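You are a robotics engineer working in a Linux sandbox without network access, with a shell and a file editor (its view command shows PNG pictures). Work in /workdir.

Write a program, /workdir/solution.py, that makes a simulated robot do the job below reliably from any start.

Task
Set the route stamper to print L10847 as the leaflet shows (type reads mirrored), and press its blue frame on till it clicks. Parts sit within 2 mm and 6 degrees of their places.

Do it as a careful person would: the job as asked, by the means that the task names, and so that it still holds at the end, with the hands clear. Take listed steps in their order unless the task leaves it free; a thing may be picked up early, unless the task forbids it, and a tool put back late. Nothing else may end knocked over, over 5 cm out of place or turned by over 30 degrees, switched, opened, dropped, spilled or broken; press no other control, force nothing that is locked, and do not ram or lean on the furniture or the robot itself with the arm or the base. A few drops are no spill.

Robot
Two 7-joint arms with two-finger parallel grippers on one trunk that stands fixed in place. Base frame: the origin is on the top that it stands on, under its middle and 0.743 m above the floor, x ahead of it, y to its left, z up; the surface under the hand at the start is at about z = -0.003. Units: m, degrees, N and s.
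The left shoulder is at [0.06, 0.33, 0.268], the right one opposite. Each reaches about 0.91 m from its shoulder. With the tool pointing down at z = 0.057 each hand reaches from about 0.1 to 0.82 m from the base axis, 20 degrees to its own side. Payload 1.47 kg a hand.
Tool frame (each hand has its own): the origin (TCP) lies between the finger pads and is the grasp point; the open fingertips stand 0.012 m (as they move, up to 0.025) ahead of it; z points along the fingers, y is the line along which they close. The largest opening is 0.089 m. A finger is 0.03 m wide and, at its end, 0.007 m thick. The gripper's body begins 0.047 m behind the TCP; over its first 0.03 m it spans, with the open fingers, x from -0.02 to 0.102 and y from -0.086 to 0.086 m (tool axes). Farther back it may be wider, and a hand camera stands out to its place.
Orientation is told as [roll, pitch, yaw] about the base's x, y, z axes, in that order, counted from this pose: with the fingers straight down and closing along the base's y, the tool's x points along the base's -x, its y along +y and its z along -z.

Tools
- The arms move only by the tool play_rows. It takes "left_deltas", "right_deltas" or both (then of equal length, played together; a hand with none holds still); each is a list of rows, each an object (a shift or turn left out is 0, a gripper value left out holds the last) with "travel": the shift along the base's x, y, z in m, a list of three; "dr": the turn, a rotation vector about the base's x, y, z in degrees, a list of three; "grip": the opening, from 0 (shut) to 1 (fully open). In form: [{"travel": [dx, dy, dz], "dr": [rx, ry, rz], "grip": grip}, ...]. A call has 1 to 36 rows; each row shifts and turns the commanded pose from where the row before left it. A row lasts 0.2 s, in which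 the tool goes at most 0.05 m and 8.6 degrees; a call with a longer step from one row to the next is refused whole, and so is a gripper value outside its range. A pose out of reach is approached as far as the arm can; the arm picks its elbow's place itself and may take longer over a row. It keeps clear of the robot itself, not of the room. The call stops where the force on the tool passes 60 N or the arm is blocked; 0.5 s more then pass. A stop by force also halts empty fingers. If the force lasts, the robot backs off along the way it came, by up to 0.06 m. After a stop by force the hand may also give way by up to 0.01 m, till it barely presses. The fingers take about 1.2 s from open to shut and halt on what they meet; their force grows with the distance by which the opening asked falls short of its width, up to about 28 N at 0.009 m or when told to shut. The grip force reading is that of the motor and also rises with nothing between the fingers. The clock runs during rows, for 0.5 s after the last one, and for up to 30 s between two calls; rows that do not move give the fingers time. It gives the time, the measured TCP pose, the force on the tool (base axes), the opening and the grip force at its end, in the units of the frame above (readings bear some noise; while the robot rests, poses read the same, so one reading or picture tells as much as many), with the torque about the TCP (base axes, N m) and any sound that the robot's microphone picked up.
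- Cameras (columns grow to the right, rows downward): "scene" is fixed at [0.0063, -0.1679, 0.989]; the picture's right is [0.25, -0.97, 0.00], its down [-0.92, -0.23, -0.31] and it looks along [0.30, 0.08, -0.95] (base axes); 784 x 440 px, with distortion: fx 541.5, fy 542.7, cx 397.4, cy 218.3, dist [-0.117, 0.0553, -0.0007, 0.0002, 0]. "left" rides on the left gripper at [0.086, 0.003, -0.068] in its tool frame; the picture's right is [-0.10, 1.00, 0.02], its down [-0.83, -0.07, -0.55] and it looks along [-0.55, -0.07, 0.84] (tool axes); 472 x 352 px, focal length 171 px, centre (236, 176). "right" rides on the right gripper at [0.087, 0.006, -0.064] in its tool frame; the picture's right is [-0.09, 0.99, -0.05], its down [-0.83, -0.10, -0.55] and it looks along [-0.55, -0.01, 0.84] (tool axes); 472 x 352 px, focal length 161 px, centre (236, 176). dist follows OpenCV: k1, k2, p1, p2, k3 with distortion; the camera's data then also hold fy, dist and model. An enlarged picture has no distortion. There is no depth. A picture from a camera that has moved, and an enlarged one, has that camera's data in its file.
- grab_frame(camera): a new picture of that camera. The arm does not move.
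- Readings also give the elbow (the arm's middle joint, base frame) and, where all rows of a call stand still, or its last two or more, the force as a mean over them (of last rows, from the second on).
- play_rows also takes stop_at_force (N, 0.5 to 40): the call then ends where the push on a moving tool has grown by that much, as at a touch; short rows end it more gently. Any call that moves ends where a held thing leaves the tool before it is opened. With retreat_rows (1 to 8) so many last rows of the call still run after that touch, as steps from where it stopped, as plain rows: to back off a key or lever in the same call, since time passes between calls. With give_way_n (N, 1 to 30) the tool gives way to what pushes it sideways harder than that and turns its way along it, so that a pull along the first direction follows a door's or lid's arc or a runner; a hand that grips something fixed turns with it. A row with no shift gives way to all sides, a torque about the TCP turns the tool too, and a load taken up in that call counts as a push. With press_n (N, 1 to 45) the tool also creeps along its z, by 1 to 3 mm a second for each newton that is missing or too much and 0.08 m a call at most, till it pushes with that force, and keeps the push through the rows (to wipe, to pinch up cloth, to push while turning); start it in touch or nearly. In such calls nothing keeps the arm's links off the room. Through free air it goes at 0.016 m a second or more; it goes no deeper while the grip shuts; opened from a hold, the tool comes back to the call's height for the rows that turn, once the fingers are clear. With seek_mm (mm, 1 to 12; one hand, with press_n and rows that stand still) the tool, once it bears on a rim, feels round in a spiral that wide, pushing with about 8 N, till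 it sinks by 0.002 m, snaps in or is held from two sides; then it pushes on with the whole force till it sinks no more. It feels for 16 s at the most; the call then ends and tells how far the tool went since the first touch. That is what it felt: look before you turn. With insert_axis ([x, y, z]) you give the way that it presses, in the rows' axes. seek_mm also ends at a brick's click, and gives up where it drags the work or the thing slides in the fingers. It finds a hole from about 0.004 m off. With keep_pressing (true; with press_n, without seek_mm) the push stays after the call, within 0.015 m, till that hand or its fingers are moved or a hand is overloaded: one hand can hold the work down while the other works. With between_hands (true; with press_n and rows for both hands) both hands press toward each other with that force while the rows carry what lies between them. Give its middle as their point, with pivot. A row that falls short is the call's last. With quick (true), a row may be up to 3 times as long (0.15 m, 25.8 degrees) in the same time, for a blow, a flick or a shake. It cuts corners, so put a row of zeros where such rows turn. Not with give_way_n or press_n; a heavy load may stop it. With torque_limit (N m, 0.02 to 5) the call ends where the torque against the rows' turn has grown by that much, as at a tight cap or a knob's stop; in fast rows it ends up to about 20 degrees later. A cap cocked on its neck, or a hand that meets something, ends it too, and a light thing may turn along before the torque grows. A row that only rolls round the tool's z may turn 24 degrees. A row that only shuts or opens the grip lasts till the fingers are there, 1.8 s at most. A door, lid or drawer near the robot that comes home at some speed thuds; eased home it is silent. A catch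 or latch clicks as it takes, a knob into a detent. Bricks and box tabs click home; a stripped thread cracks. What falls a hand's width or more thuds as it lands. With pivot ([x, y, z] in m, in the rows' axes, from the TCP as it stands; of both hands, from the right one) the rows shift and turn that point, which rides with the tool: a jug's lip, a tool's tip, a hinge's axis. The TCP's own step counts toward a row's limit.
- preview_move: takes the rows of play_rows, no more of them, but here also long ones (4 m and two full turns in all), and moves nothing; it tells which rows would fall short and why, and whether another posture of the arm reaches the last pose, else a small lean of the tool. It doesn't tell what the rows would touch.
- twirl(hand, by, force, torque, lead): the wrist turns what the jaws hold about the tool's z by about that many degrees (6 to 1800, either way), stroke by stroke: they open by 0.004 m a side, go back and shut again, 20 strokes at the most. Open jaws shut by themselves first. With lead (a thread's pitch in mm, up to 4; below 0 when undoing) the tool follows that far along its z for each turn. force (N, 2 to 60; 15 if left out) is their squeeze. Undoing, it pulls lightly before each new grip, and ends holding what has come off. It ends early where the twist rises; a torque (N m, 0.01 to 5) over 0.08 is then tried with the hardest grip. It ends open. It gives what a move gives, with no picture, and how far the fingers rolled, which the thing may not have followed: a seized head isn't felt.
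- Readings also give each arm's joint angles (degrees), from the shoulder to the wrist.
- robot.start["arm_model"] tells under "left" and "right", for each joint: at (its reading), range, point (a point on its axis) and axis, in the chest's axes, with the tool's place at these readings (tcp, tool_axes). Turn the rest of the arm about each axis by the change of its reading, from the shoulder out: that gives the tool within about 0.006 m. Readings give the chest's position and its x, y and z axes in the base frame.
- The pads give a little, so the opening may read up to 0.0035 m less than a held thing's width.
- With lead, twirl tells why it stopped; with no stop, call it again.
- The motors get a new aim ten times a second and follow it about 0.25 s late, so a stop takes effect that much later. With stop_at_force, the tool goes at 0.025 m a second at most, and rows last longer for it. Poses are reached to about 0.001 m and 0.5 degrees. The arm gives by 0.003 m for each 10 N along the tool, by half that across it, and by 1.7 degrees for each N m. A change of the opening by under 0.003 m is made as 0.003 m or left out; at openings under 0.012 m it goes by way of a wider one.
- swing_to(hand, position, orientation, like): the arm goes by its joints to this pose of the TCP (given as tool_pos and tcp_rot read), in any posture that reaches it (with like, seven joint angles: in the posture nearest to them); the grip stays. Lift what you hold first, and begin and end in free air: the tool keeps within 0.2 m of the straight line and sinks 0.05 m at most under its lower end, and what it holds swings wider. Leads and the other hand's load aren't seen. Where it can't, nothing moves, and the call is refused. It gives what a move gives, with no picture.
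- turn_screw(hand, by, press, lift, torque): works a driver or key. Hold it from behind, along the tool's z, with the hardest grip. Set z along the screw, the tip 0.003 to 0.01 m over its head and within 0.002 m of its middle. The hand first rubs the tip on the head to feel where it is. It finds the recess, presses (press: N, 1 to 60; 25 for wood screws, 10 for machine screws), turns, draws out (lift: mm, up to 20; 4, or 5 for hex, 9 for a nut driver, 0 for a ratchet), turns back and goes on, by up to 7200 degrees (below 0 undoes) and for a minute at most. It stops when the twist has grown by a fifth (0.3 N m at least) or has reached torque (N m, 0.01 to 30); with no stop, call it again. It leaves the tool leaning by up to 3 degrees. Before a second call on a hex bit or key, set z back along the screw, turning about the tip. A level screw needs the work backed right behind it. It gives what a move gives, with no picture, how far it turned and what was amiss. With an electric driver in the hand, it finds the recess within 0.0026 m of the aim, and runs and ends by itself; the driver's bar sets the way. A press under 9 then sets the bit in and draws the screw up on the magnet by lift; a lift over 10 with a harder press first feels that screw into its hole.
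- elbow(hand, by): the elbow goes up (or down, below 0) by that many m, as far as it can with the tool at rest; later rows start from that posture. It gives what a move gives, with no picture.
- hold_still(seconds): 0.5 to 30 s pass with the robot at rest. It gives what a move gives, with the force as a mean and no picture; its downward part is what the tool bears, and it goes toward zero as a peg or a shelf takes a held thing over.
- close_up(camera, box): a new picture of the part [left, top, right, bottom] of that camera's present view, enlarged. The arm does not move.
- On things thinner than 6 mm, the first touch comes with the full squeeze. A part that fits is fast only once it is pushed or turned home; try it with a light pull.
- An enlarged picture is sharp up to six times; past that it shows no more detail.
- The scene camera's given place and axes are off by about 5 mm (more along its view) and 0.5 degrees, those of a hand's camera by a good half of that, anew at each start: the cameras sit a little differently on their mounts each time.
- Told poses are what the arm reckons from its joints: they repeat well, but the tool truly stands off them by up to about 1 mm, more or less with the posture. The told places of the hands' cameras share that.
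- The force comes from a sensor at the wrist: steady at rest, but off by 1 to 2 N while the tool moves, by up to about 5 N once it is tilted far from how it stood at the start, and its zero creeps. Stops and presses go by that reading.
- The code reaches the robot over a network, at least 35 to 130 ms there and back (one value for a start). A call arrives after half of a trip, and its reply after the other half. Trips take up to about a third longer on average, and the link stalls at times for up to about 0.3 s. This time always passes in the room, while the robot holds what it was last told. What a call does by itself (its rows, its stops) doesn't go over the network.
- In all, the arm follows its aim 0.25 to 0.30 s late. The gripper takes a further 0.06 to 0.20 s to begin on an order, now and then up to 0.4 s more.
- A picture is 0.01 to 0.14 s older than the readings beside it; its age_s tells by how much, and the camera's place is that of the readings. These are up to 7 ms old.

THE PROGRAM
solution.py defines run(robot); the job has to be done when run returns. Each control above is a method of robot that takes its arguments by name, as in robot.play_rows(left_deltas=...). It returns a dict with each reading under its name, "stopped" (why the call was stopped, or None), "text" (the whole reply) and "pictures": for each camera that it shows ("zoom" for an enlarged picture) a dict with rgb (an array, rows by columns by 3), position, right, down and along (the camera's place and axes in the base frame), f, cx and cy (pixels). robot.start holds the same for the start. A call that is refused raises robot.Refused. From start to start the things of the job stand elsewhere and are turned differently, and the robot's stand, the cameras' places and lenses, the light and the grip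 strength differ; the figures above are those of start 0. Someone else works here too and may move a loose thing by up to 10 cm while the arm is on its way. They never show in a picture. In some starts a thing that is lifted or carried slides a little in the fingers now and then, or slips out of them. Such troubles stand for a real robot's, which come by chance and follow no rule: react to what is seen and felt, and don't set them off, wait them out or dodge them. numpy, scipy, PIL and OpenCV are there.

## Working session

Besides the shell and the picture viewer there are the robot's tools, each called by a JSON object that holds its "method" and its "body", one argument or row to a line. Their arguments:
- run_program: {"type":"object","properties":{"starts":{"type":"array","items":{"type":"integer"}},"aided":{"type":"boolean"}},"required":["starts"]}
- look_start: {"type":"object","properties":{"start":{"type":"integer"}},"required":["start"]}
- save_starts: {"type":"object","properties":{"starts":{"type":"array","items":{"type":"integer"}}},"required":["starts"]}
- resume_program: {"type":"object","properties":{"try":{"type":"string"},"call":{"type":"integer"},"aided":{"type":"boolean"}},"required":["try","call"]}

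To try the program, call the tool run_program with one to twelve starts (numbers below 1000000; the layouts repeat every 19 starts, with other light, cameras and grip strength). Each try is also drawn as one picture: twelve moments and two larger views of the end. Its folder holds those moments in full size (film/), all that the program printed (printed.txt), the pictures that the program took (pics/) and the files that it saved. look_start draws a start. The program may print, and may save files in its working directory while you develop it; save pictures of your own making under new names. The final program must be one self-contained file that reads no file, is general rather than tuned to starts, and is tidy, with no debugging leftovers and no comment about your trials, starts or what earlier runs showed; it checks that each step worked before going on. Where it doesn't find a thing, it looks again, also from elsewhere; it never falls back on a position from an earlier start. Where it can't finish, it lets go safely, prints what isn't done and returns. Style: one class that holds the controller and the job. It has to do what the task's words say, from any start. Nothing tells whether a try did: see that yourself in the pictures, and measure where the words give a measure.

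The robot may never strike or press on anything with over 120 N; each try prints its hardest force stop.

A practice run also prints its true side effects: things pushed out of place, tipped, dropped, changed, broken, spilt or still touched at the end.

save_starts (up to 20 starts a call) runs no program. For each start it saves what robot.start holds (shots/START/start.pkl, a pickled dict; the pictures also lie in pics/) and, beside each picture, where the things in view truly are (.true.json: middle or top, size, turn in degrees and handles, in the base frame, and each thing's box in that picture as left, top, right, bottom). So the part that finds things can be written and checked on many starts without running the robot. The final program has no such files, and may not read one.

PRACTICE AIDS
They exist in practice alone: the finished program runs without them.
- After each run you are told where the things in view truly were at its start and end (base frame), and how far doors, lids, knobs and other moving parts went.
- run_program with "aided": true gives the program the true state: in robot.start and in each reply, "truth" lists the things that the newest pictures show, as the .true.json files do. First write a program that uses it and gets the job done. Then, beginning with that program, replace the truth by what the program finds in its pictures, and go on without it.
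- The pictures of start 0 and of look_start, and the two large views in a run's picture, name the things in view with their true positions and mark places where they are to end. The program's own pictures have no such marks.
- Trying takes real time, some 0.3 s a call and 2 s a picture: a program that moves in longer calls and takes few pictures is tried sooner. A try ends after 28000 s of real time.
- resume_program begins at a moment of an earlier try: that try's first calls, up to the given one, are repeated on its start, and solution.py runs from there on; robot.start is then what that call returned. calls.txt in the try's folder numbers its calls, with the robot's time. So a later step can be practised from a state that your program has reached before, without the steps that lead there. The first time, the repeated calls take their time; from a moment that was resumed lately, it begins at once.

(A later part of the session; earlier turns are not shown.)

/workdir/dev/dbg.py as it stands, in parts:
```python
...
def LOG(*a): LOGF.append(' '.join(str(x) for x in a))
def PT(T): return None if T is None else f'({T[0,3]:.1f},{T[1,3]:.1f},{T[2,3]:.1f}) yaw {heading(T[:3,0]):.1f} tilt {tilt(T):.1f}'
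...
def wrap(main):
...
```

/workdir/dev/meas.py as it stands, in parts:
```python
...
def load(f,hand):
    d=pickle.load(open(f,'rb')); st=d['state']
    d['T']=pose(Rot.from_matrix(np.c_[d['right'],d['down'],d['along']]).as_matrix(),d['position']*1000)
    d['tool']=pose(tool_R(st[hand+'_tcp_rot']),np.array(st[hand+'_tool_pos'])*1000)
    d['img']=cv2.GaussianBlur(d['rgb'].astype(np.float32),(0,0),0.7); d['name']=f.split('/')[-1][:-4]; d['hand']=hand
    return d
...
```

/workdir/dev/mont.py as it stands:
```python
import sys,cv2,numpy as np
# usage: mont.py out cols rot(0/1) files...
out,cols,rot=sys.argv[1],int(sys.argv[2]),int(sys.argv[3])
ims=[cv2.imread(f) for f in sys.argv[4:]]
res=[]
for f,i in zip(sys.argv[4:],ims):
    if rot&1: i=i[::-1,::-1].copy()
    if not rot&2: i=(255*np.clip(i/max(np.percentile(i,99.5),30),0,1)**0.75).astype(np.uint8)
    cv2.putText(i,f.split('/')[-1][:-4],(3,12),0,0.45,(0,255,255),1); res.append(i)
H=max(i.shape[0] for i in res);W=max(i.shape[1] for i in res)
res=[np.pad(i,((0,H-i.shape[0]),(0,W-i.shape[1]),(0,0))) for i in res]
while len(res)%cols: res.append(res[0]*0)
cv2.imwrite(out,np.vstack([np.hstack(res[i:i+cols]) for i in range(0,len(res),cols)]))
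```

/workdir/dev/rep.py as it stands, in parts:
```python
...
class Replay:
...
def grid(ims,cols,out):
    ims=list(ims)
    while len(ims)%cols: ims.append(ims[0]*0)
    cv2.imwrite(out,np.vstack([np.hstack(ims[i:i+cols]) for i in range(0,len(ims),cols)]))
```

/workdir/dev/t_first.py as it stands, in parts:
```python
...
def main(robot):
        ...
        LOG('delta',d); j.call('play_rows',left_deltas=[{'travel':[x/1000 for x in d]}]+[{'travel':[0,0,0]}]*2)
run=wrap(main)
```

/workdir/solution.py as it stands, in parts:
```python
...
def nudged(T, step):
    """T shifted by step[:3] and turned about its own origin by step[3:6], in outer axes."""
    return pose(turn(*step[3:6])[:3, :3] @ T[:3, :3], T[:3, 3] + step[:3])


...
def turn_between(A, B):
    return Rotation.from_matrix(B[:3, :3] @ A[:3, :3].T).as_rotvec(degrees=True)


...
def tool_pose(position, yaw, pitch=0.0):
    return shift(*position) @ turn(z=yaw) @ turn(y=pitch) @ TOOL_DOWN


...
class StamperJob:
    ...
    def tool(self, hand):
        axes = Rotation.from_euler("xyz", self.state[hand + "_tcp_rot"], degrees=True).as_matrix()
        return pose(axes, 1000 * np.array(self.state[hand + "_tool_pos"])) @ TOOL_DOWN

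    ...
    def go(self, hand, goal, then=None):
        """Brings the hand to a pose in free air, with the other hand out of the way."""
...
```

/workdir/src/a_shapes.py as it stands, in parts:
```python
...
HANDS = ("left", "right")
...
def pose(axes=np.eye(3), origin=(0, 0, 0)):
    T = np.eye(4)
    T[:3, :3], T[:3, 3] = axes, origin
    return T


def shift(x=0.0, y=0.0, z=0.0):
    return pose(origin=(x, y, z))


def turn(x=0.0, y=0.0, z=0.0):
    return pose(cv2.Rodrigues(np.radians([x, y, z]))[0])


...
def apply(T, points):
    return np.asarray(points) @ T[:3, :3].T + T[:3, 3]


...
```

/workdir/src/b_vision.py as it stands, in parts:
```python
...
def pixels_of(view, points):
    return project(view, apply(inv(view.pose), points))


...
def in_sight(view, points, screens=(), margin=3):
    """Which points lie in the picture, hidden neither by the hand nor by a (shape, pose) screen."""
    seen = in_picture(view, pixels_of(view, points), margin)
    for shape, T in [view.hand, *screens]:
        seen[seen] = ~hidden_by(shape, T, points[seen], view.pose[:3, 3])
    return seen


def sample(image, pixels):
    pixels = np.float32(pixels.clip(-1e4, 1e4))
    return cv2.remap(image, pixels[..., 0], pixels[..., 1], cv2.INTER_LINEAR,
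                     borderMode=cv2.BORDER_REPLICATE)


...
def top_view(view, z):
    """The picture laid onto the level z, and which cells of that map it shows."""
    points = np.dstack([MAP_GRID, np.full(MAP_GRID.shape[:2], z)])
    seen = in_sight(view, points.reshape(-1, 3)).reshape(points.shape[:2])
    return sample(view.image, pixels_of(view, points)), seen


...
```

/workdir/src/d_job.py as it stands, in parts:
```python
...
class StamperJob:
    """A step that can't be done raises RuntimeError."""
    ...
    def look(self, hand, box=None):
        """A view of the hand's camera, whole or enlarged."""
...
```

View /workdir/runs/006_start3/film.png

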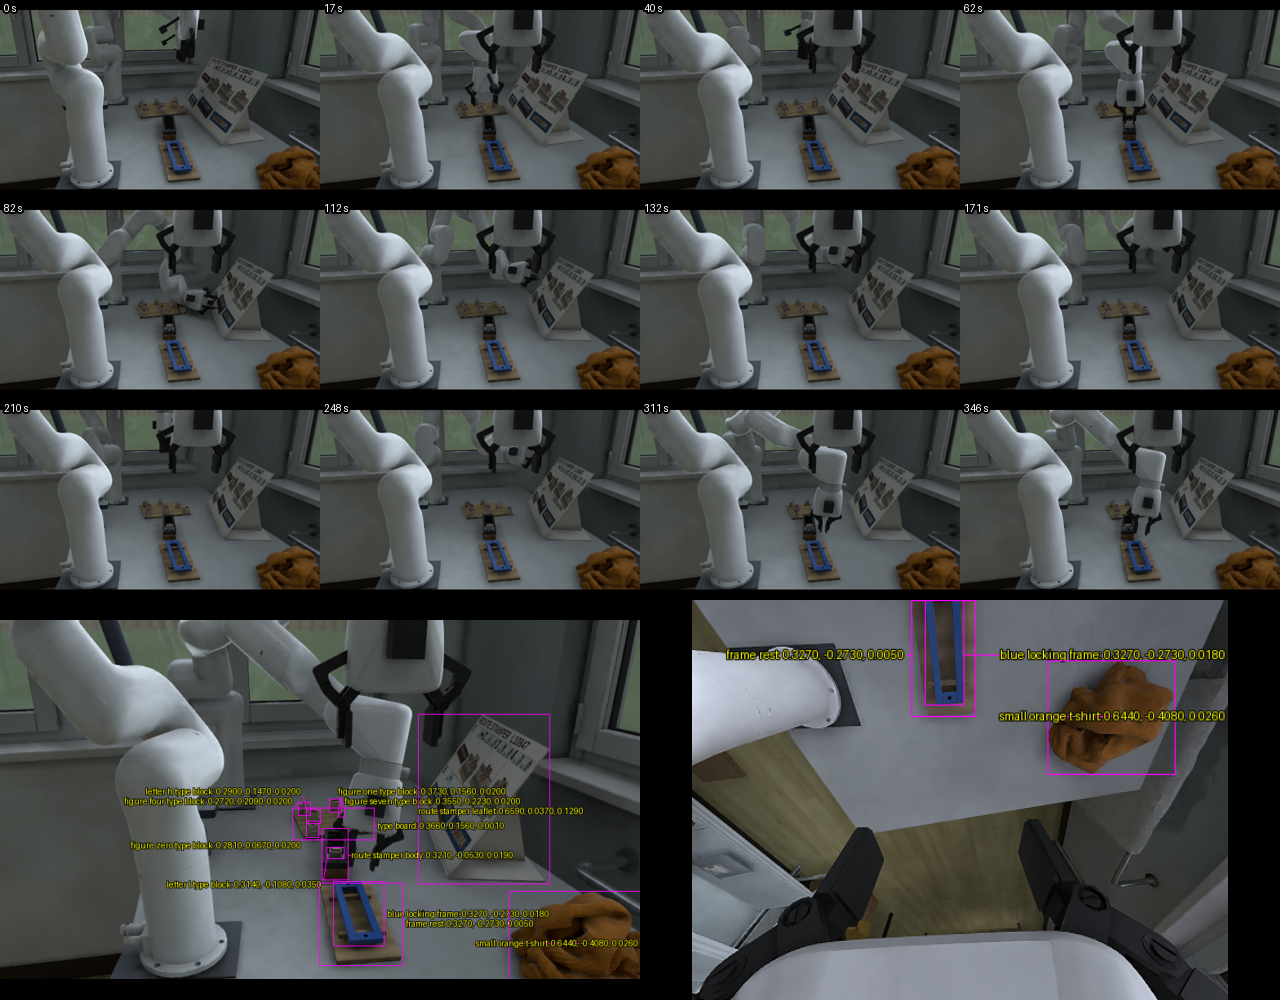

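```bash
cd /workdir && cut -c1-170 runs/006_start3/log.txt | sed -n 62,112p; grep -A1 delta runs/006_start3/log.txt | cut -c1-100 | paste - - ; cat > /tmp/t2.py <<'EOF'
exec(open('/workdir/dev/rep.py').read())
exec(open('/workdir/dev/t_first.py').read().replace('run=wrap(main)',''))
sl=StamperJob.spot_leaflet; ims=[]
def s2(self,views):
    sl(self,views); print(PT(self.leaflet))
    for v in views:
        rgb,seen=top_view(v,64); ims.append(np.uint8((rgb*seen[...,None]*1.6).clip(0,255))[...,::-1])
StamperJob.spot_leaflet=s2
try: main(Replay('runs/006_start3',14))
except Stop: pass
grid(ims,5,'v/a.png')
EOF
python3 /tmp/t2.py; ls runs/006_start3/pics/*.png | head -24
```

```text
  [45] play_rows left 39.7 [0.3195, 0.1502, 0.2898] [-0.1, 9.9, 19.8] [7, -28, 18, 131, 15, 84, -141] F [0.8, 0.0, 0.4] w 0.0363  
  [46] swing_to left 41.3 [0.3972, 0.25, 0.1473] [-1.1, -1.6, 52.6] [15, -18, -1, 150, -2, 46, -112] F [0.1, 0.5, -0.4] w 0.0363  
  [47] play_rows left 43.0 [0.3975, 0.2498, 0.0865] [-1.4, -1.9, 52.8] [15, -10, -1, 155, -2, 33, -112] F [0.1, 0.2, 0.4] w 0.0363  
go left -> True
fit_part L -> {pose:(399.8,250.7,6.0) yaw 52.6 tilt 0.5 coloured:0.88 matched:0.79}
  [49] play_rows left 45.8 [0.3966, 0.2464, 0.0463] [0.0, -0.3, 52.8] [15, -2, -1, 154, -1, 27, -112] F [0.3, 0.2, 0.2] w 0.0363  
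fit_part L -> {pose:(399.6,251.0,5.5) yaw 52.8 tilt 0.6 coloured:0.88 matched:0.82}
  [51] play_rows left 48.1 [0.3966, 0.2464, 0.0463] [0.0, -0.4, 52.8] [15, -2, -1, 154, -1, 27, -112] F [0.3, 0.1, 0.3] w 0.0243  
  [52] play_rows left 49.7 [0.3964, 0.2464, 0.1066] [0.0, -0.4, 52.8] [15, -12, -1, 152, -1, 40, -112] F [0.2, 0.1, -0.1] w 0.0243  
fit_part L -> {pose:(399.9,251.2,64.8) yaw 53.5 tilt 2.2 coloured:0.87 matched:0.87}
   hold (5.7,0.1,-41.9) yaw 0.7 tilt 2.6 [0.49, 2.52, 0.65]
  [54] play_rows left 56.8 [0.321, -0.1018, 0.1068] [-0.5, -2.5, -95.7] [37, 16, 22, 120, -6, 44, 147] F [0.2, 0.1, 0.0] w 0.0243  
go left -> True
fit_part L -> {pose:(320.2,-109.5,65.4) yaw -95.3 tilt 0.7 coloured:0.89 matched:0.77}
   hold (5.9,0.3,-41.7) yaw 0.4 tilt 1.9 [0.32, 1.84, 0.36]
fit_part body -> {pose:(324.9,-55.4,34.2) yaw -94.9 tilt 0.1 coloured:0.98 matched:0.88}
   err [-0.55, -0.05, 44.11] [-0.24, -0.58, -0.45]
  [58] play_rows left 58.5 [0.3208, -0.1031, 0.0874] [-0.5, -2.0, -95.3] [38, 18, 21, 120, -8, 41, 148] F [0.2, 0.2, 0.2] w 0.0243  
fit_part L -> {pose:(320.0,-110.2,45.9) yaw -94.8 tilt 0.2 coloured:0.87 matched:0.76}
   hold (5.7,0.2,-41.7) yaw 0.5 tilt 2.0 [0.33, 1.95, 0.5]
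fit_part body -> {pose:(324.8,-55.2,34.1) yaw -94.9 tilt 0.1 coloured:1.00 matched:0.88}
   err [0.29, -0.05, 24.74] [-0.2, 0.0, 0.11]
  [62] play_rows left 60.5 [0.321, -0.1024, 0.0801] [0.0, -2.0, -95.3] [38, 19, 21, 121, -8, 40, 149] F [0.2, -0.2, 0.1] w 0.0243  
fit_part L -> {pose:(320.7,-109.8,38.7) yaw -94.8 tilt 0.4 coloured:0.89 matched:0.77}
   hold (6.0,0.4,-41.6) yaw 0.5 tilt 1.8 [0.29, 1.78, 0.47]
fit_part body -> {pose:(325.2,-55.3,34.3) yaw -94.9 tilt 0.1 coloured:1.00 matched:0.87}
   err [-0.18, 0.22, 17.3] [0.36, -0.13, 0.07]
  [66] play_rows left 62.2 [0.321, -0.1025, 0.08] [-0.5, -2.0, -95.3] [38, 19, 21, 121, -8, 40, 149] F [0.2, -0.1, 0.0] w 0.0243  
fit_part L -> {pose:(320.3,-110.0,38.3) yaw -94.7 tilt 0.2 coloured:0.86 matched:0.76}
   hold (6.1,0.3,-41.9) yaw 0.6 tilt 1.8 [0.37, 1.8, 0.57]
fit_part body -> {pose:(324.9,-55.3,34.0) yaw -94.9 tilt 0.2 coloured:1.00 matched:0.87}
   err [0.02, -0.03, 17.17] [0.06, -0.13, 0.15]
  [70] play_rows left 64.0 [0.321, -0.1024, 0.08] [-0.5, -2.0, -95.3] [38, 19, 21, 121, -8, 40, 149] F [0.3, -0.1, 0.1] w 0.0243  
fit_part L -> {pose:(320.2,-109.9,38.4) yaw -94.8 tilt 0.3 coloured:0.89 matched:0.77}
   hold (6.1,0.3,-41.9) yaw 0.5 tilt 1.7 [0.34, 1.7, 0.53]
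fit_part body -> {pose:(324.9,-55.4,34.0) yaw -94.9 tilt 0.3 coloured:1.00 matched:0.87}
   err [-0.1, -0.07, 17.25] [0.12, -0.23, 0.11]
  [74] play_rows left 65.7 [0.321, -0.1034, 0.0783] [-0.5, -1.5, -95.8] [38, 20, 21, 120, -8, 41, 149] F [0.3, 0.1, -0.1] w 0.0243  
  [75] play_rows left 68.4 [0.3213, -0.1025, 0.0635] [-0.5, -1.5, -95.3] [39, 21, 20, 121, -9, 39, 150] F [0.4, 0.2, 0.0] w 0.0243  
   err [-0.41, 0.32, 0.69] [0.12, 0.27, 0.11]
fit_part L -> {pose:(319.9,-110.7,22.2) yaw -95.1 tilt 3.5 coloured:0.86 matched:0.82}
   hold (7.2,-0.3,-41.5) yaw 0.2 tilt 1.9 [-0.54, -1.8, 0.22]
  [77] play_rows left 70.2 [0.3209, -0.1022, 0.0635] [-0.7, -1.8, -95.3] [38, 21, 20, 121, -9, 38, 149] F [0.5, 0.0, 0.2] w 0.0324  
  [78] play_rows left 71.7 [0.321, -0.1024, 0.093] [-0.7, -1.8, -95.3] [38, 18, 21, 120, -7, 43, 148] F [0.3, 0.1, 0.0] w 0.0324  
fit_part L -> {pose:(321.1,-109.5,21.9) yaw -94.7 tilt 1.0 coloured:0.79 matched:0.85}
   SEATED [-0.58, 0.81, 0.75] [0.45, -0.96, 0.17]
  [80] play_rows left 73.3 [0.321, -0.1023, 0.0928] [-0.7, -1.7, -95.3] [38, 18, 21, 120, -7, 43, 148] F [0.3, 0.2, -0.1] w 0.0363  
  [81] play_rows left 75.1 [0.3209, -0.1018, 0.218] [-0.7, -1.8, -95.3] [37, 7, 23, 111, -1, 61, 144] F [0.3, 0.1, -0.3] w 0.0363  
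  [82] swing_to left 80.0 [0.543, 0.0493, 0.2173] [100.1, -20.8, -151.0] [10, 16, 3, 141, 136, 82, -54] F [-1.1, -1.4, 0.9] w 0.0363  
  [83] play_rows left 82.0 [0.542, 0.0491, 0.0782] [98.5, -20.3, -150.0] [12, 42, 0, 132, 135, 94, -66] F [-1.2, -1.5, 1.1] w 0.0363 stopped in row 8 (left hand): the arm
  [84] play_rows left 86.1 [0.3221, -0.1024, 0.2182] [-0.3, -2.1, -95.3] [45, 40, 27, 64, 164, -77, -27] F [0.7, 0.5, 0.1] w 0.0363  ['the left wrist leant on something, 
delta (0, 0, 0)	  [198] play_rows left 327.9 [0.3602, -0.1533, 0.06] [-9.0, -12.9, -98.3] [94, 41, -48, 104, 56, 58,
delta (0.3, 0, 0)	  [199] play_rows left 329.2 [0.3602, -0.1533, 0.06] [-9.0, -12.9, -98.3] [94, 41, -48, 104, 56, 58,
delta (0.3, 0, 0)	  [200] play_rows left 330.4 [0.3611, -0.1537, 0.0599] [-9.0, -12.9, -98.3] [94, 42, -48, 103, 56, 5
delta (0.3, 0, 0)	  [201] play_rows left 331.7 [0.3611, -0.1537, 0.06] [-9.0, -12.9, -98.3] [94, 42, -48, 103, 56, 58,
delta (-0.3, 0, 0)	  [202] play_rows left 333.0 [0.3611, -0.1537, 0.06] [-9.0, -12.9, -98.3] [94, 42, -48, 103, 56, 58,
delta (-0.3, 0, 0)	  [203] play_rows left 334.2 [0.3611, -0.1537, 0.06] [-9.0, -12.9, -98.3] [94, 42, -48, 103, 56, 58,
delta (0, 0.3, 0)	  [204] play_rows left 335.5 [0.3611, -0.1537, 0.06] [-9.0, -12.9, -98.3] [94, 42, -48, 103, 56, 58,
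delta (0, 0.3, 0)	  [205] play_rows left 336.8 [0.3611, -0.1537, 0.06] [-9.0, -12.9, -98.3] [94, 42, -48, 103, 56, 58,
delta (0, 0.3, 0)	  [206] play_rows left 338.1 [0.3602, -0.1524, 0.06] [-9.0, -12.9, -98.3] [94, 41, -48, 104, 56, 58,
delta (0, -0.3, 0)	  [207] play_rows left 339.3 [0.3602, -0.1524, 0.0599] [-9.0, -12.9, -98.3] [94, 41, -48, 104, 56, 5
delta (0, -0.3, 0)	  [208] play_rows left 340.6 [0.36, -0.1535, 0.0598] [-9.0, -12.9, -98.3] [94, 41, -48, 104, 56, 58,
delta (0, 0, -3)	  [209] play_rows left 341.9 [0.3603, -0.1532, 0.0576] [-9.0, -12.9, -98.3] [94, 42, -48, 104, 56, 5
delta (0, 0, -3)	  [210] play_rows left 343.1 [0.3601, -0.1536, 0.0543] [-9.0, -12.9, -98.3] [93, 42, -48, 104, 56, 5
delta (0, 0, 3)	  [211] play_rows left 344.4 [0.3601, -0.1532, 0.0573] [-9.0, -12.9, -98.3] [94, 42, -48, 104, 56, 5
delta (0, 0, 0)	  [212] play_rows left 345.7 [0.3601, -0.1533, 0.0573] [-9.0, -12.9, -98.3] [94, 42, -48, 104, 56, 5
None
None
runs/006_start3/pics/000_left.png
runs/006_start3/pics/000_right.png
runs/006_start3/pics/000_scene.png
runs/006_start3/pics/001_left.png
runs/006_start3/pics/002_right.png
runs/006_start3/pics/003_left.png
runs/006_start3/pics/004_right.png
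runs/006_start3/pics/008_zoom.png
runs/006_start3/pics/009_zoom.png
runs/006_start3/pics/010_left.png
runs/006_start3/pics/011_zoom.png
runs/006_start3/pics/012_zoom.png
runs/006_start3/pics/014_zoom.png
runs/006_start3/pics/018_zoom.png
runs/006_start3/pics/023_zoom.png
runs/006_start3/pics/028_zoom.png
runs/006_start3/pics/033_zoom.png
runs/006_start3/pics/037_zoom.png
runs/006_start3/pics/038_zoom.png
runs/006_start3/pics/039_zoom.png
runs/006_start3/pics/040_zoom.png
runs/006_start3/pics/041_zoom.png
runs/006_start3/pics/042_zoom.png
runs/006_start3/pics/043_zoom.png
```

View /workdir/v/a.png

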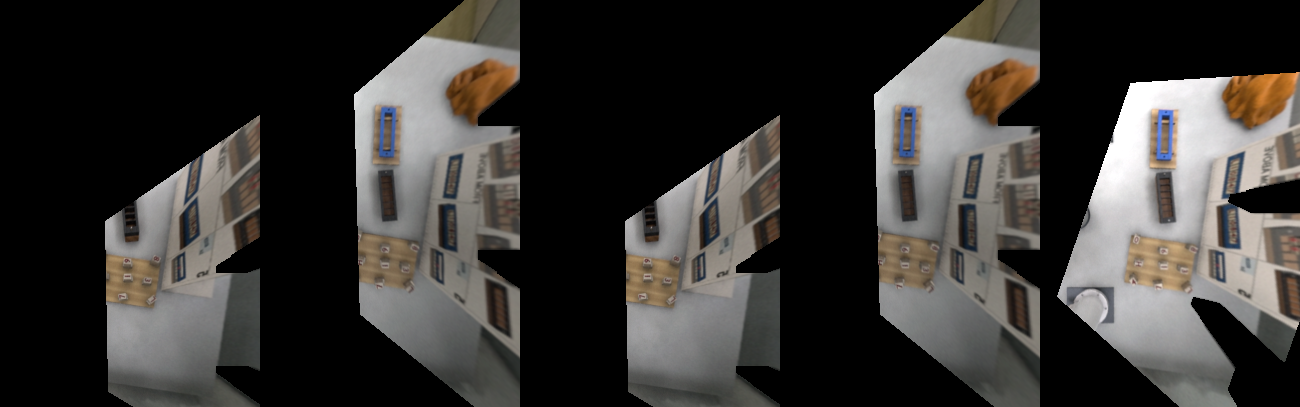

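```bash
cd /workdir && cat > dev/t_quant.py <<'EOF'
def main(robot):
    j=StamperJob(robot); h='left'
    j.go(h,tool_pose((320,-50,150),-95,0))
    rng=np.random.default_rng(0)
    T0=j.tool(h); C=T0.copy(); out=[]
    def do(*ds,**k):
        nonlocal C
        robot._r.play_rows
        j.state.update(robot._r.play_rows(left_deltas=[{'travel':[x/1000 for x in d[:3]],'dr':list(map(float,d[3:]))} for d in ds]+[{'travel':[0,0,0]}],**k))
        for d in ds: C=nudged(C,np.array(d,float))
        T=j.tool(h); f=lambda v:' '.join(f'{x:6.2f}' for x in v)
        LOG('cmd',f(C[:3,3]-T0[:3,3]),'|',f(turn_between(T0,C)),' err',f(T[:3,3]-C[:3,3]),'|',f(turn_between(C,T)))
    for ax in (0,1):
        for sgn in (1,-1):
            for i in range(9): do(np.eye(6)[ax]*0.25*sgn)
    LOG('rot')
    for sgn in (1,-1):
        for i in range(8): do(np.eye(6)[5]*0.15*sgn)
    LOG('big')
    for i in range(8):
        d=rng.uniform(2.5,4,6)*(1,1,1,.5,.5,.5)*(-1)**i; do(d)
    LOG('there and back')
    for i in range(8):
        d=np.array([3,3,3,1.6,1.6,1.6]); do(d,-d+rng.uniform(-.5,.5,6)*(1,1,1,.5,.5,.5))
    LOG('down')
    for i in range(4): do(*[np.array([0,0,-2,0,0,0])]*2,stop_at_force=5)
    for i in range(2): do(*[np.array([0,0,4,0,0,0])]*2)
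    for i in range(4): do(*[np.array([0,0,-2,0,0,0])]*2)
run=wrap(main)
EOF
cat src/[a-d]_*.py dev/dbg.py dev/t_quant.py > solution.py;  python3 dev/mont.py v/a.png 3 0 runs/006_start3/pics/{028,033}_zoom.png $(ls runs/006_start3/pics/*.png | sed -n '42,60p' | sed -n '1,3p;13,15p;17p')
```

```text
(no output)
```

{"method": "run_program", "body": {
  "starts": [3],
  "aided": true
}}

```text
start 3: the program ran to its end; ended at 97 s after 82 calls; force stops 0; side effects: none; picture: runs/007_start3/film.png
truly, at the start (base frame, m): route stamper body middle [0.325, -0.055, 0.019], turned -95.0 degrees; figure four type block middle [0.215, 0.224, 0.02], turned 148.0 degrees; figure zero type block middle [0.226, 0.084, 0.02], turned 16.0 degrees; figure seven type block middle [0.299, 0.241, 0.02], turned 83.0 degrees; figure one type block middle [0.317, 0.174, 0.02], turned 90.0 degrees; letter l type block middle [0.4, 0.251, 0.02], turned 52.0 degrees; figure eight type block middle [0.414, 0.117, 0.02], turned -64.0 degrees; blue locking frame middle [0.324, -0.272, 0.018], turned -88.0 degrees; figure three type block middle [0.384, 0.187, 0.02], turned -81.0 degrees; type board middle [0.308, 0.176, 0.001], turned -81.0 degrees; route stamper leaflet middle [0.566, 0.02, 0.129], turned -81.0 degrees; figure six type block middle [0.317, 0.123, 0.02], turned -84.0 degrees; letter h type block middle [0.233, 0.164, 0.02], turned -81.0 degrees; frame rest middle [0.324, -0.272, 0.005], turned -88.0 degrees
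truly, at the end (base frame, m): route stamper body middle [0.325, -0.055, 0.019], turned -95.0 degrees; figure four type block middle [0.215, 0.224, 0.02], turned 148.0 degrees; figure zero type block middle [0.226, 0.084, 0.02], turned 16.0 degrees; figure seven type block middle [0.299, 0.241, 0.02], turned 83.0 degrees; figure one type block middle [0.317, 0.174, 0.02], turned 90.0 degrees; letter l type block middle [0.4, 0.251, 0.02], turned 52.0 degrees; figure eight type block middle [0.414, 0.117, 0.02], turned -64.0 degrees; blue locking frame middle [0.324, -0.272, 0.018], turned -88.0 degrees; figure six type block middle [0.317, 0.123, 0.02], turned -84.0 degrees; route stamper leaflet middle [0.566, 0.02, 0.129], turned -81.0 degrees; letter h type block middle [0.233, 0.164, 0.02], turned -81.0 degrees; frame rest middle [0.324, -0.272, 0.005], turned -88.0 degrees; type board middle [0.308, 0.176, 0.001], turned -81.0 degrees; figure three type block middle [0.384, 0.187, 0.02], turned -81.0 degrees; small orange t-shirt middle [0.644, -0.408, 0.026], its own corners (two of the hem, then the upper outer ends) [[0.648, -0.484, -0.002], [0.618, -0.437, -0.002], [0.661, -0.358, -0.002], [0.727, -0.423, -0.002]], the middle of its top edge [0.607, -0.341, 0.003], 21% lying open
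```

View /workdir/v/a.png

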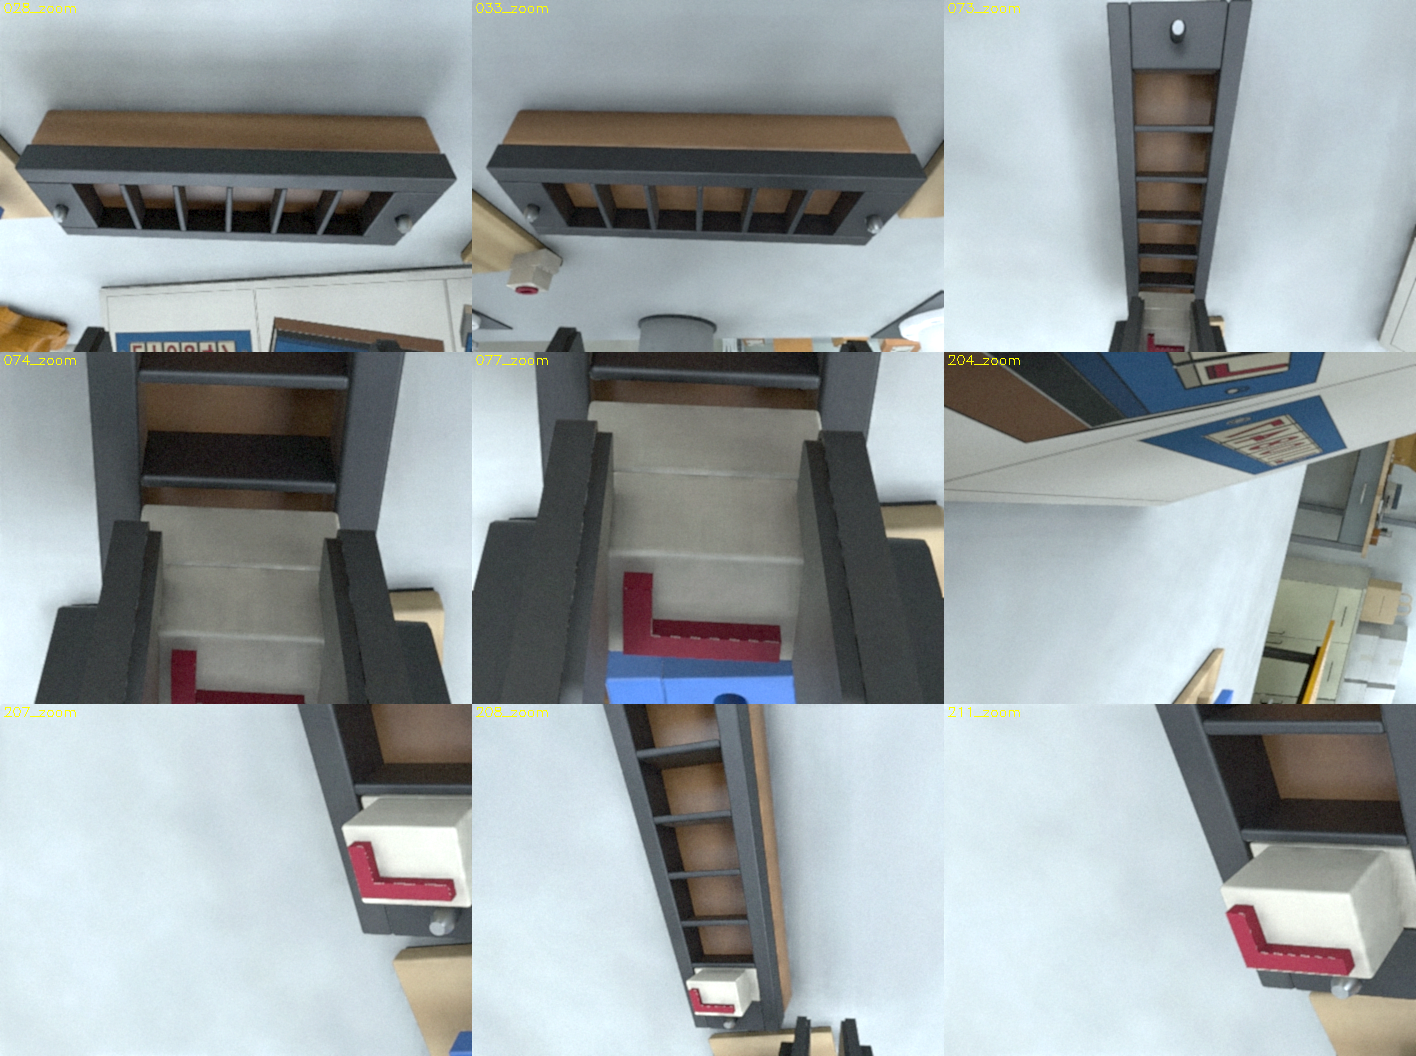

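```bash
cd /workdir && grep -v swing runs/007_start3/log.txt | sed 's/  */ /g'
```

```text
cmd 0.25 0.00 0.00 | 0.00 0.00 0.00 err -0.15 0.30 0.00 | 0.01 0.10 -0.10
cmd 0.50 0.00 0.00 | 0.00 0.00 0.00 err 0.10 0.20 0.10 | 0.01 0.10 0.00
cmd 0.75 0.00 0.00 | 0.00 0.00 0.00 err -0.15 0.20 0.10 | 0.01 0.10 -0.10
cmd 1.00 0.00 0.00 | 0.00 0.00 0.00 err -0.40 0.20 0.10 | 0.01 0.10 0.00
cmd 1.25 0.00 0.00 | 0.00 0.00 0.00 err -0.65 0.20 0.10 | 0.01 0.10 -0.10
cmd 1.50 0.00 0.00 | 0.00 0.00 0.00 err 0.40 0.10 0.10 | 0.01 0.10 0.00
cmd 1.75 0.00 0.00 | 0.00 0.00 0.00 err 0.05 0.10 0.10 | 0.01 0.10 -0.10
cmd 2.00 0.00 0.00 | 0.00 0.00 0.00 err -0.20 0.10 0.10 | 0.01 0.10 -0.10
cmd 2.25 0.00 0.00 | 0.00 0.00 0.00 err -0.45 0.10 0.10 | 0.01 0.10 -0.10
cmd 2.00 0.00 0.00 | 0.00 0.00 0.00 err -0.20 0.10 0.10 | 0.01 0.10 -0.10
cmd 1.75 0.00 0.00 | 0.00 0.00 0.00 err 0.05 0.10 0.10 | 0.01 0.10 -0.10
cmd 1.50 0.00 0.00 | 0.00 0.00 0.00 err 0.30 0.10 0.10 | 0.01 0.10 -0.10
cmd 1.25 0.00 0.00 | 0.00 0.00 0.00 err 0.55 0.10 0.10 | 0.01 0.10 -0.10
cmd 1.00 0.00 0.00 | 0.00 0.00 0.00 err -0.20 0.00 -0.10 | 0.01 0.10 -0.10
cmd 0.75 0.00 0.00 | 0.00 0.00 0.00 err 0.15 0.00 -0.10 | 0.01 0.10 0.00
cmd 0.50 0.00 0.00 | 0.00 0.00 0.00 err 0.40 0.00 -0.10 | 0.01 0.10 0.00
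cmd 0.25 0.00 0.00 | 0.00 0.00 0.00 err 0.65 0.00 -0.10 | 0.01 0.10 -0.10
cmd 0.00 0.00 0.00 | 0.00 0.00 0.00 err 0.90 0.00 -0.10 | 0.01 0.10 -0.10
cmd 0.00 0.25 0.00 | 0.00 0.00 0.00 err 0.90 -0.25 -0.10 | 0.01 0.10 0.00
cmd 0.00 0.50 0.00 | 0.00 0.00 0.00 err 0.90 -0.50 -0.10 | 0.01 0.10 0.00
cmd 0.00 0.75 0.00 | 0.00 0.00 0.00 err 0.90 -0.75 -0.10 | 0.01 0.10 -0.10
cmd 0.00 1.00 0.00 | 0.00 0.00 0.00 err 0.10 0.10 0.00 | 0.01 0.10 -0.10
cmd 0.00 1.25 0.00 | 0.00 0.00 0.00 err 0.10 -0.15 -0.10 | 0.01 0.10 -0.10
cmd 0.00 1.50 0.00 | 0.00 0.00 0.00 err 0.10 -0.40 -0.10 | 0.01 0.10 -0.10
cmd 0.00 1.75 0.00 | 0.00 0.00 0.00 err 0.10 -0.65 -0.10 | 0.01 0.10 -0.10
cmd 0.00 2.00 0.00 | 0.00 0.00 0.00 err 0.10 -0.90 -0.10 | 0.01 0.10 -0.10
cmd 0.00 2.25 0.00 | 0.00 0.00 0.00 err 0.20 0.05 -0.10 | 0.01 0.10 0.00
cmd 0.00 2.00 0.00 | 0.00 0.00 0.00 err 0.10 0.20 -0.10 | 0.01 0.10 -0.10
cmd 0.00 1.75 0.00 | 0.00 0.00 0.00 err -0.10 -0.45 0.00 | 0.01 0.10 -0.10
cmd 0.00 1.50 0.00 | 0.00 0.00 0.00 err -0.10 -0.20 0.10 | 0.01 0.10 -0.10
cmd 0.00 1.25 0.00 | 0.00 0.00 0.00 err -0.10 0.05 0.10 | 0.01 0.10 -0.10
cmd 0.00 1.00 0.00 | 0.00 0.00 0.00 err -0.10 0.30 0.10 | 0.01 0.10 -0.10
cmd 0.00 0.75 0.00 | 0.00 0.00 0.00 err -0.10 0.55 0.10 | 0.01 0.10 -0.10
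cmd 0.00 0.50 0.00 | 0.00 0.00 0.00 err -0.20 -0.30 -0.20 | 0.01 0.10 -0.10
cmd 0.00 0.25 0.00 | 0.00 0.00 0.00 err -0.20 -0.05 -0.20 | 0.01 0.10 -0.10
cmd 0.00 0.00 0.00 | 0.00 0.00 0.00 err -0.20 0.30 -0.20 | 0.01 0.10 0.00
rot
cmd 0.00 0.00 0.00 | -0.00 0.00 0.15 err -0.20 0.30 -0.20 | 0.01 0.10 -0.25
cmd 0.00 0.00 0.00 | -0.00 0.00 0.30 err 0.90 0.30 -0.20 | 0.01 0.10 0.20
cmd 0.00 0.00 0.00 | -0.00 0.00 0.45 err 0.80 0.30 -0.30 | 0.01 0.10 0.05
cmd 0.00 0.00 0.00 | -0.00 0.00 0.60 err 0.80 0.30 -0.30 | 0.01 0.10 -0.20
cmd 0.00 0.00 0.00 | 0.00 0.00 0.75 err 0.80 0.30 -0.30 | 0.01 0.10 -0.25
cmd 0.00 0.00 0.00 | 0.00 0.00 0.90 err 0.80 0.30 -0.30 | 0.01 0.10 0.00
cmd 0.00 0.00 0.00 | 0.00 0.00 1.05 err 0.80 0.30 -0.30 | 0.01 0.10 -0.15
cmd 0.00 0.00 0.00 | -0.00 0.00 1.20 err 0.80 0.30 -0.30 | 0.01 0.10 -0.30
cmd 0.00 0.00 0.00 | 0.00 0.00 1.05 err 0.80 0.30 -0.30 | 0.01 0.10 -0.15
cmd 0.00 0.00 0.00 | 0.00 0.00 0.90 err 0.80 0.30 -0.30 | 0.01 0.10 0.00
cmd 0.00 0.00 0.00 | -0.00 0.00 0.75 err 0.80 0.30 -0.30 | 0.01 0.10 0.15
cmd 0.00 0.00 0.00 | -0.00 0.00 0.60 err 0.80 0.30 -0.30 | 0.01 0.10 -0.10
cmd 0.00 0.00 0.00 | -0.00 0.00 0.45 err 0.80 0.30 -0.40 | 0.01 0.10 -0.05
cmd 0.00 0.00 0.00 | 0.00 0.00 0.30 err 0.80 0.30 -0.40 | 0.01 0.10 0.10
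cmd 0.00 0.00 0.00 | 0.00 0.00 0.15 err 0.80 0.30 -0.40 | 0.01 0.10 0.25
cmd 0.00 0.00 0.00 | 0.00 0.00 -0.00 err 0.80 0.30 -0.40 | 0.01 0.10 -0.10
big
cmd 3.46 2.90 2.56 | 1.26 1.86 1.93 err 0.24 -0.20 0.34 | -0.32 0.07 -0.11
cmd 0.05 -0.69 -0.75 | -0.70 0.02 0.67 err 0.05 0.09 0.75 | 0.00 0.04 0.13
cmd 3.83 1.86 2.84 | 0.69 1.90 2.34 err 0.57 0.24 0.76 | -0.27 -0.03 0.08
cmd 0.88 -1.27 0.30 | -0.66 0.16 0.59 err 0.42 -0.03 0.60 | -0.22 0.11 0.11
cmd 4.31 1.80 4.29 | 1.34 1.90 2.34 err -0.11 -0.10 0.71 | -0.31 -0.08 0.08
cmd 0.77 -1.28 1.59 | -0.46 0.28 0.85 err 0.13 0.68 0.61 | -0.03 -0.24 -0.05
cmd 4.00 2.55 5.49 | 1.06 1.94 2.35 err 0.40 0.55 0.11 | -0.44 -0.29 0.17
cmd 0.61 -0.45 2.40 | -0.85 0.54 0.61 err 0.39 0.15 0.60 | -0.40 0.06 -0.02
there and back
cmd 0.19 -0.12 2.69 | -0.98 0.73 0.39 err 0.51 0.12 0.21 | 0.03 -0.05 0.01
cmd 0.03 -0.47 2.64 | -0.83 0.59 0.17 err 0.57 -0.03 0.26 | -0.12 0.09 0.23
cmd -0.07 -0.77 2.23 | -0.79 0.49 0.26 err 0.57 0.07 0.27 | 0.03 0.07 -0.06
cmd -0.37 -0.33 2.10 | -0.99 0.56 0.47 err 0.47 0.43 0.80 | -0.17 -0.07 -0.07
cmd -0.43 0.12 2.10 | -1.03 0.63 0.71 err 0.53 0.88 0.60 | -0.33 -0.12 -0.01
cmd 0.02 0.08 2.36 | -1.03 0.64 0.86 err 0.18 0.02 0.64 | -0.11 0.05 0.14
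cmd -0.06 0.32 2.57 | -0.82 0.44 0.97 err -0.24 -0.12 0.53 | 0.07 0.12 0.12
cmd 0.37 0.79 2.08 | -0.64 0.68 1.20 err 0.33 0.31 0.22 | -0.11 -0.02 -0.11
down
cmd 0.37 0.79 -1.92 | -0.64 0.68 1.20 err 0.63 0.11 0.12 | -0.01 -0.03 -0.01
cmd 0.37 0.79 -5.92 | -0.64 0.68 1.20 err 0.63 -0.19 -0.08 | -0.11 -0.02 -0.01
cmd 0.37 0.79 -9.92 | -0.64 0.68 1.20 err 0.83 -0.49 0.52 | -0.11 -0.02 -0.01
cmd 0.37 0.79 -13.92 | -0.64 0.68 1.20 err 0.23 0.41 0.52 | -0.01 -0.03 -0.01
cmd 0.37 0.79 -5.92 | -0.64 0.68 1.20 err 0.33 0.21 0.62 | -0.11 -0.02 -0.01
cmd 0.37 0.79 2.08 | -0.64 0.68 1.20 err 0.03 0.31 0.42 | -0.11 -0.02 -0.01
cmd 0.37 0.79 -1.92 | -0.64 0.68 1.20 err 0.23 0.21 0.12 | -0.01 -0.03 -0.01
cmd 0.37 0.79 -5.92 | -0.64 0.68 1.20 err 0.23 0.11 -0.18 | -0.11 -0.02 -0.01
cmd 0.37 0.79 -9.92 | -0.64 0.68 1.20 err 0.53 -0.19 0.42 | -0.11 -0.02 -0.01
cmd 0.37 0.79 -13.92 | -0.64 0.68 1.20 err 0.33 -0.09 -0.28 | -0.01 -0.03 -0.01
```

```bash
cd /workdir && head -2 runs/007_start3/log.txt | cut -c1-100
cat >> dev/rep.py <<'EOF'
class Still:
    class Refused(Exception): pass
    def __init__(s,n):
        import json
        s.start=pickle.load(open(f'/workdir/shots/{n}/start.pkl','rb'))
        s.true={x['name']:x for c in ('scene','left','right') for x in json.load(open(f'/workdir/shots/{n}/pics/000_{c}.true.json'))['things']}
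    def grab_frame(s,camera): return s.start
SHOTS=sorted(int(x) for x in os.listdir('/workdir/shots') if x.isdigit() and os.path.exists(f'/workdir/shots/{x}/start.pkl'))
EOF
cat > /tmp/t3.py <<'EOF'
exec(open('/workdir/dev/rep.py').read())
StamperJob.set_scale=lambda s,x:None
ims=[]
for n in SHOTS[:16]:
    r=Still(n); j=StamperJob(r); l=r.true.get('route stamper leaflet')
    if not l: continue
    print(n,l['size'],l['foot_top_z'],round(r.true['route stamper body']['size'][0]/.172,3))
    T=shift(l['centre'][0]*1000,l['centre'][1]*1000,l['foot_top_z'][0]*1000)@turn(z=l['yaw'])@shift(y=-l['size'][1]*500)@turn(x=-25)
    u,w=np.meshgrid(np.arange(-240,240),np.arange(150,-20,-1)); P=apply(T,np.dstack([u,0*u,w]))
    best=None
    for h in HANDS:
        v=j.look(h); seen=in_sight(v,P.reshape(-1,3)).reshape(u.shape)
        im=np.uint8((sample(v.image,pixels_of(v,P))*seen[...,None]*1.8).clip(0,255))[...,::-1].copy()
        if best is None or seen.sum()>best[0]: best=(seen.sum(),im)
    im=best[1]; im[150,::4]=(0,0,255); im[100,::4]=im[50,::4]=(0,255,0); im[::4,40::50]=(0,255,0); ims.append(im)
grid(ims[:15],3,'v/a.png')
EOF
python3 /tmp/t3.py
```

```text
  [3] swing_to right 3.4 [0.3307, -0.399, 0.3305] [-0.1, 0.1, -89.9] [-14, -39, 0, 134, 0, 85, -104]
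  [4] swing_to left 10.1 [0.3196, -0.0501, 0.1499] [-0.1, 0.2, -95.0] [57, 4, -1, 126, 0, 50, 141] F
0 [0.42, 0.193, 0.265] [-0.003, 0.263] 1.017
1 [0.42, 0.193, 0.265] [-0.001, 0.264] 1.076
2 [0.42, 0.193, 0.265] [-0.008, 0.257] 0.971
3 [0.42, 0.193, 0.265] [-0.003, 0.262] 0.983
4 [0.42, 0.193, 0.265] [-0.009, 0.256] 0.93
5 [0.42, 0.193, 0.265] [-0.008, 0.257] 0.983
6 [0.42, 0.193, 0.265] [-0.003, 0.263] 0.924
7 [0.42, 0.193, 0.265] [-0.002, 0.263] 1.029
8 [0.42, 0.193, 0.265] [-0.009, 0.257] 1.058
9 [0.42, 0.193, 0.265] [-0.001, 0.265] 0.977
10 [0.42, 0.193, 0.265] [-0.004, 0.261] 1.0
11 [0.42, 0.193, 0.265] [0.0, 0.265] 1.052
12 [0.42, 0.193, 0.265] [-0.002, 0.263] 1.035
13 [0.42, 0.193, 0.265] [-0.009, 0.256] 0.959
14 [0.42, 0.193, 0.265] [-0.005, 0.26] 1.041
15 [0.42, 0.193, 0.265] [-0.007, 0.258] 1.006
```

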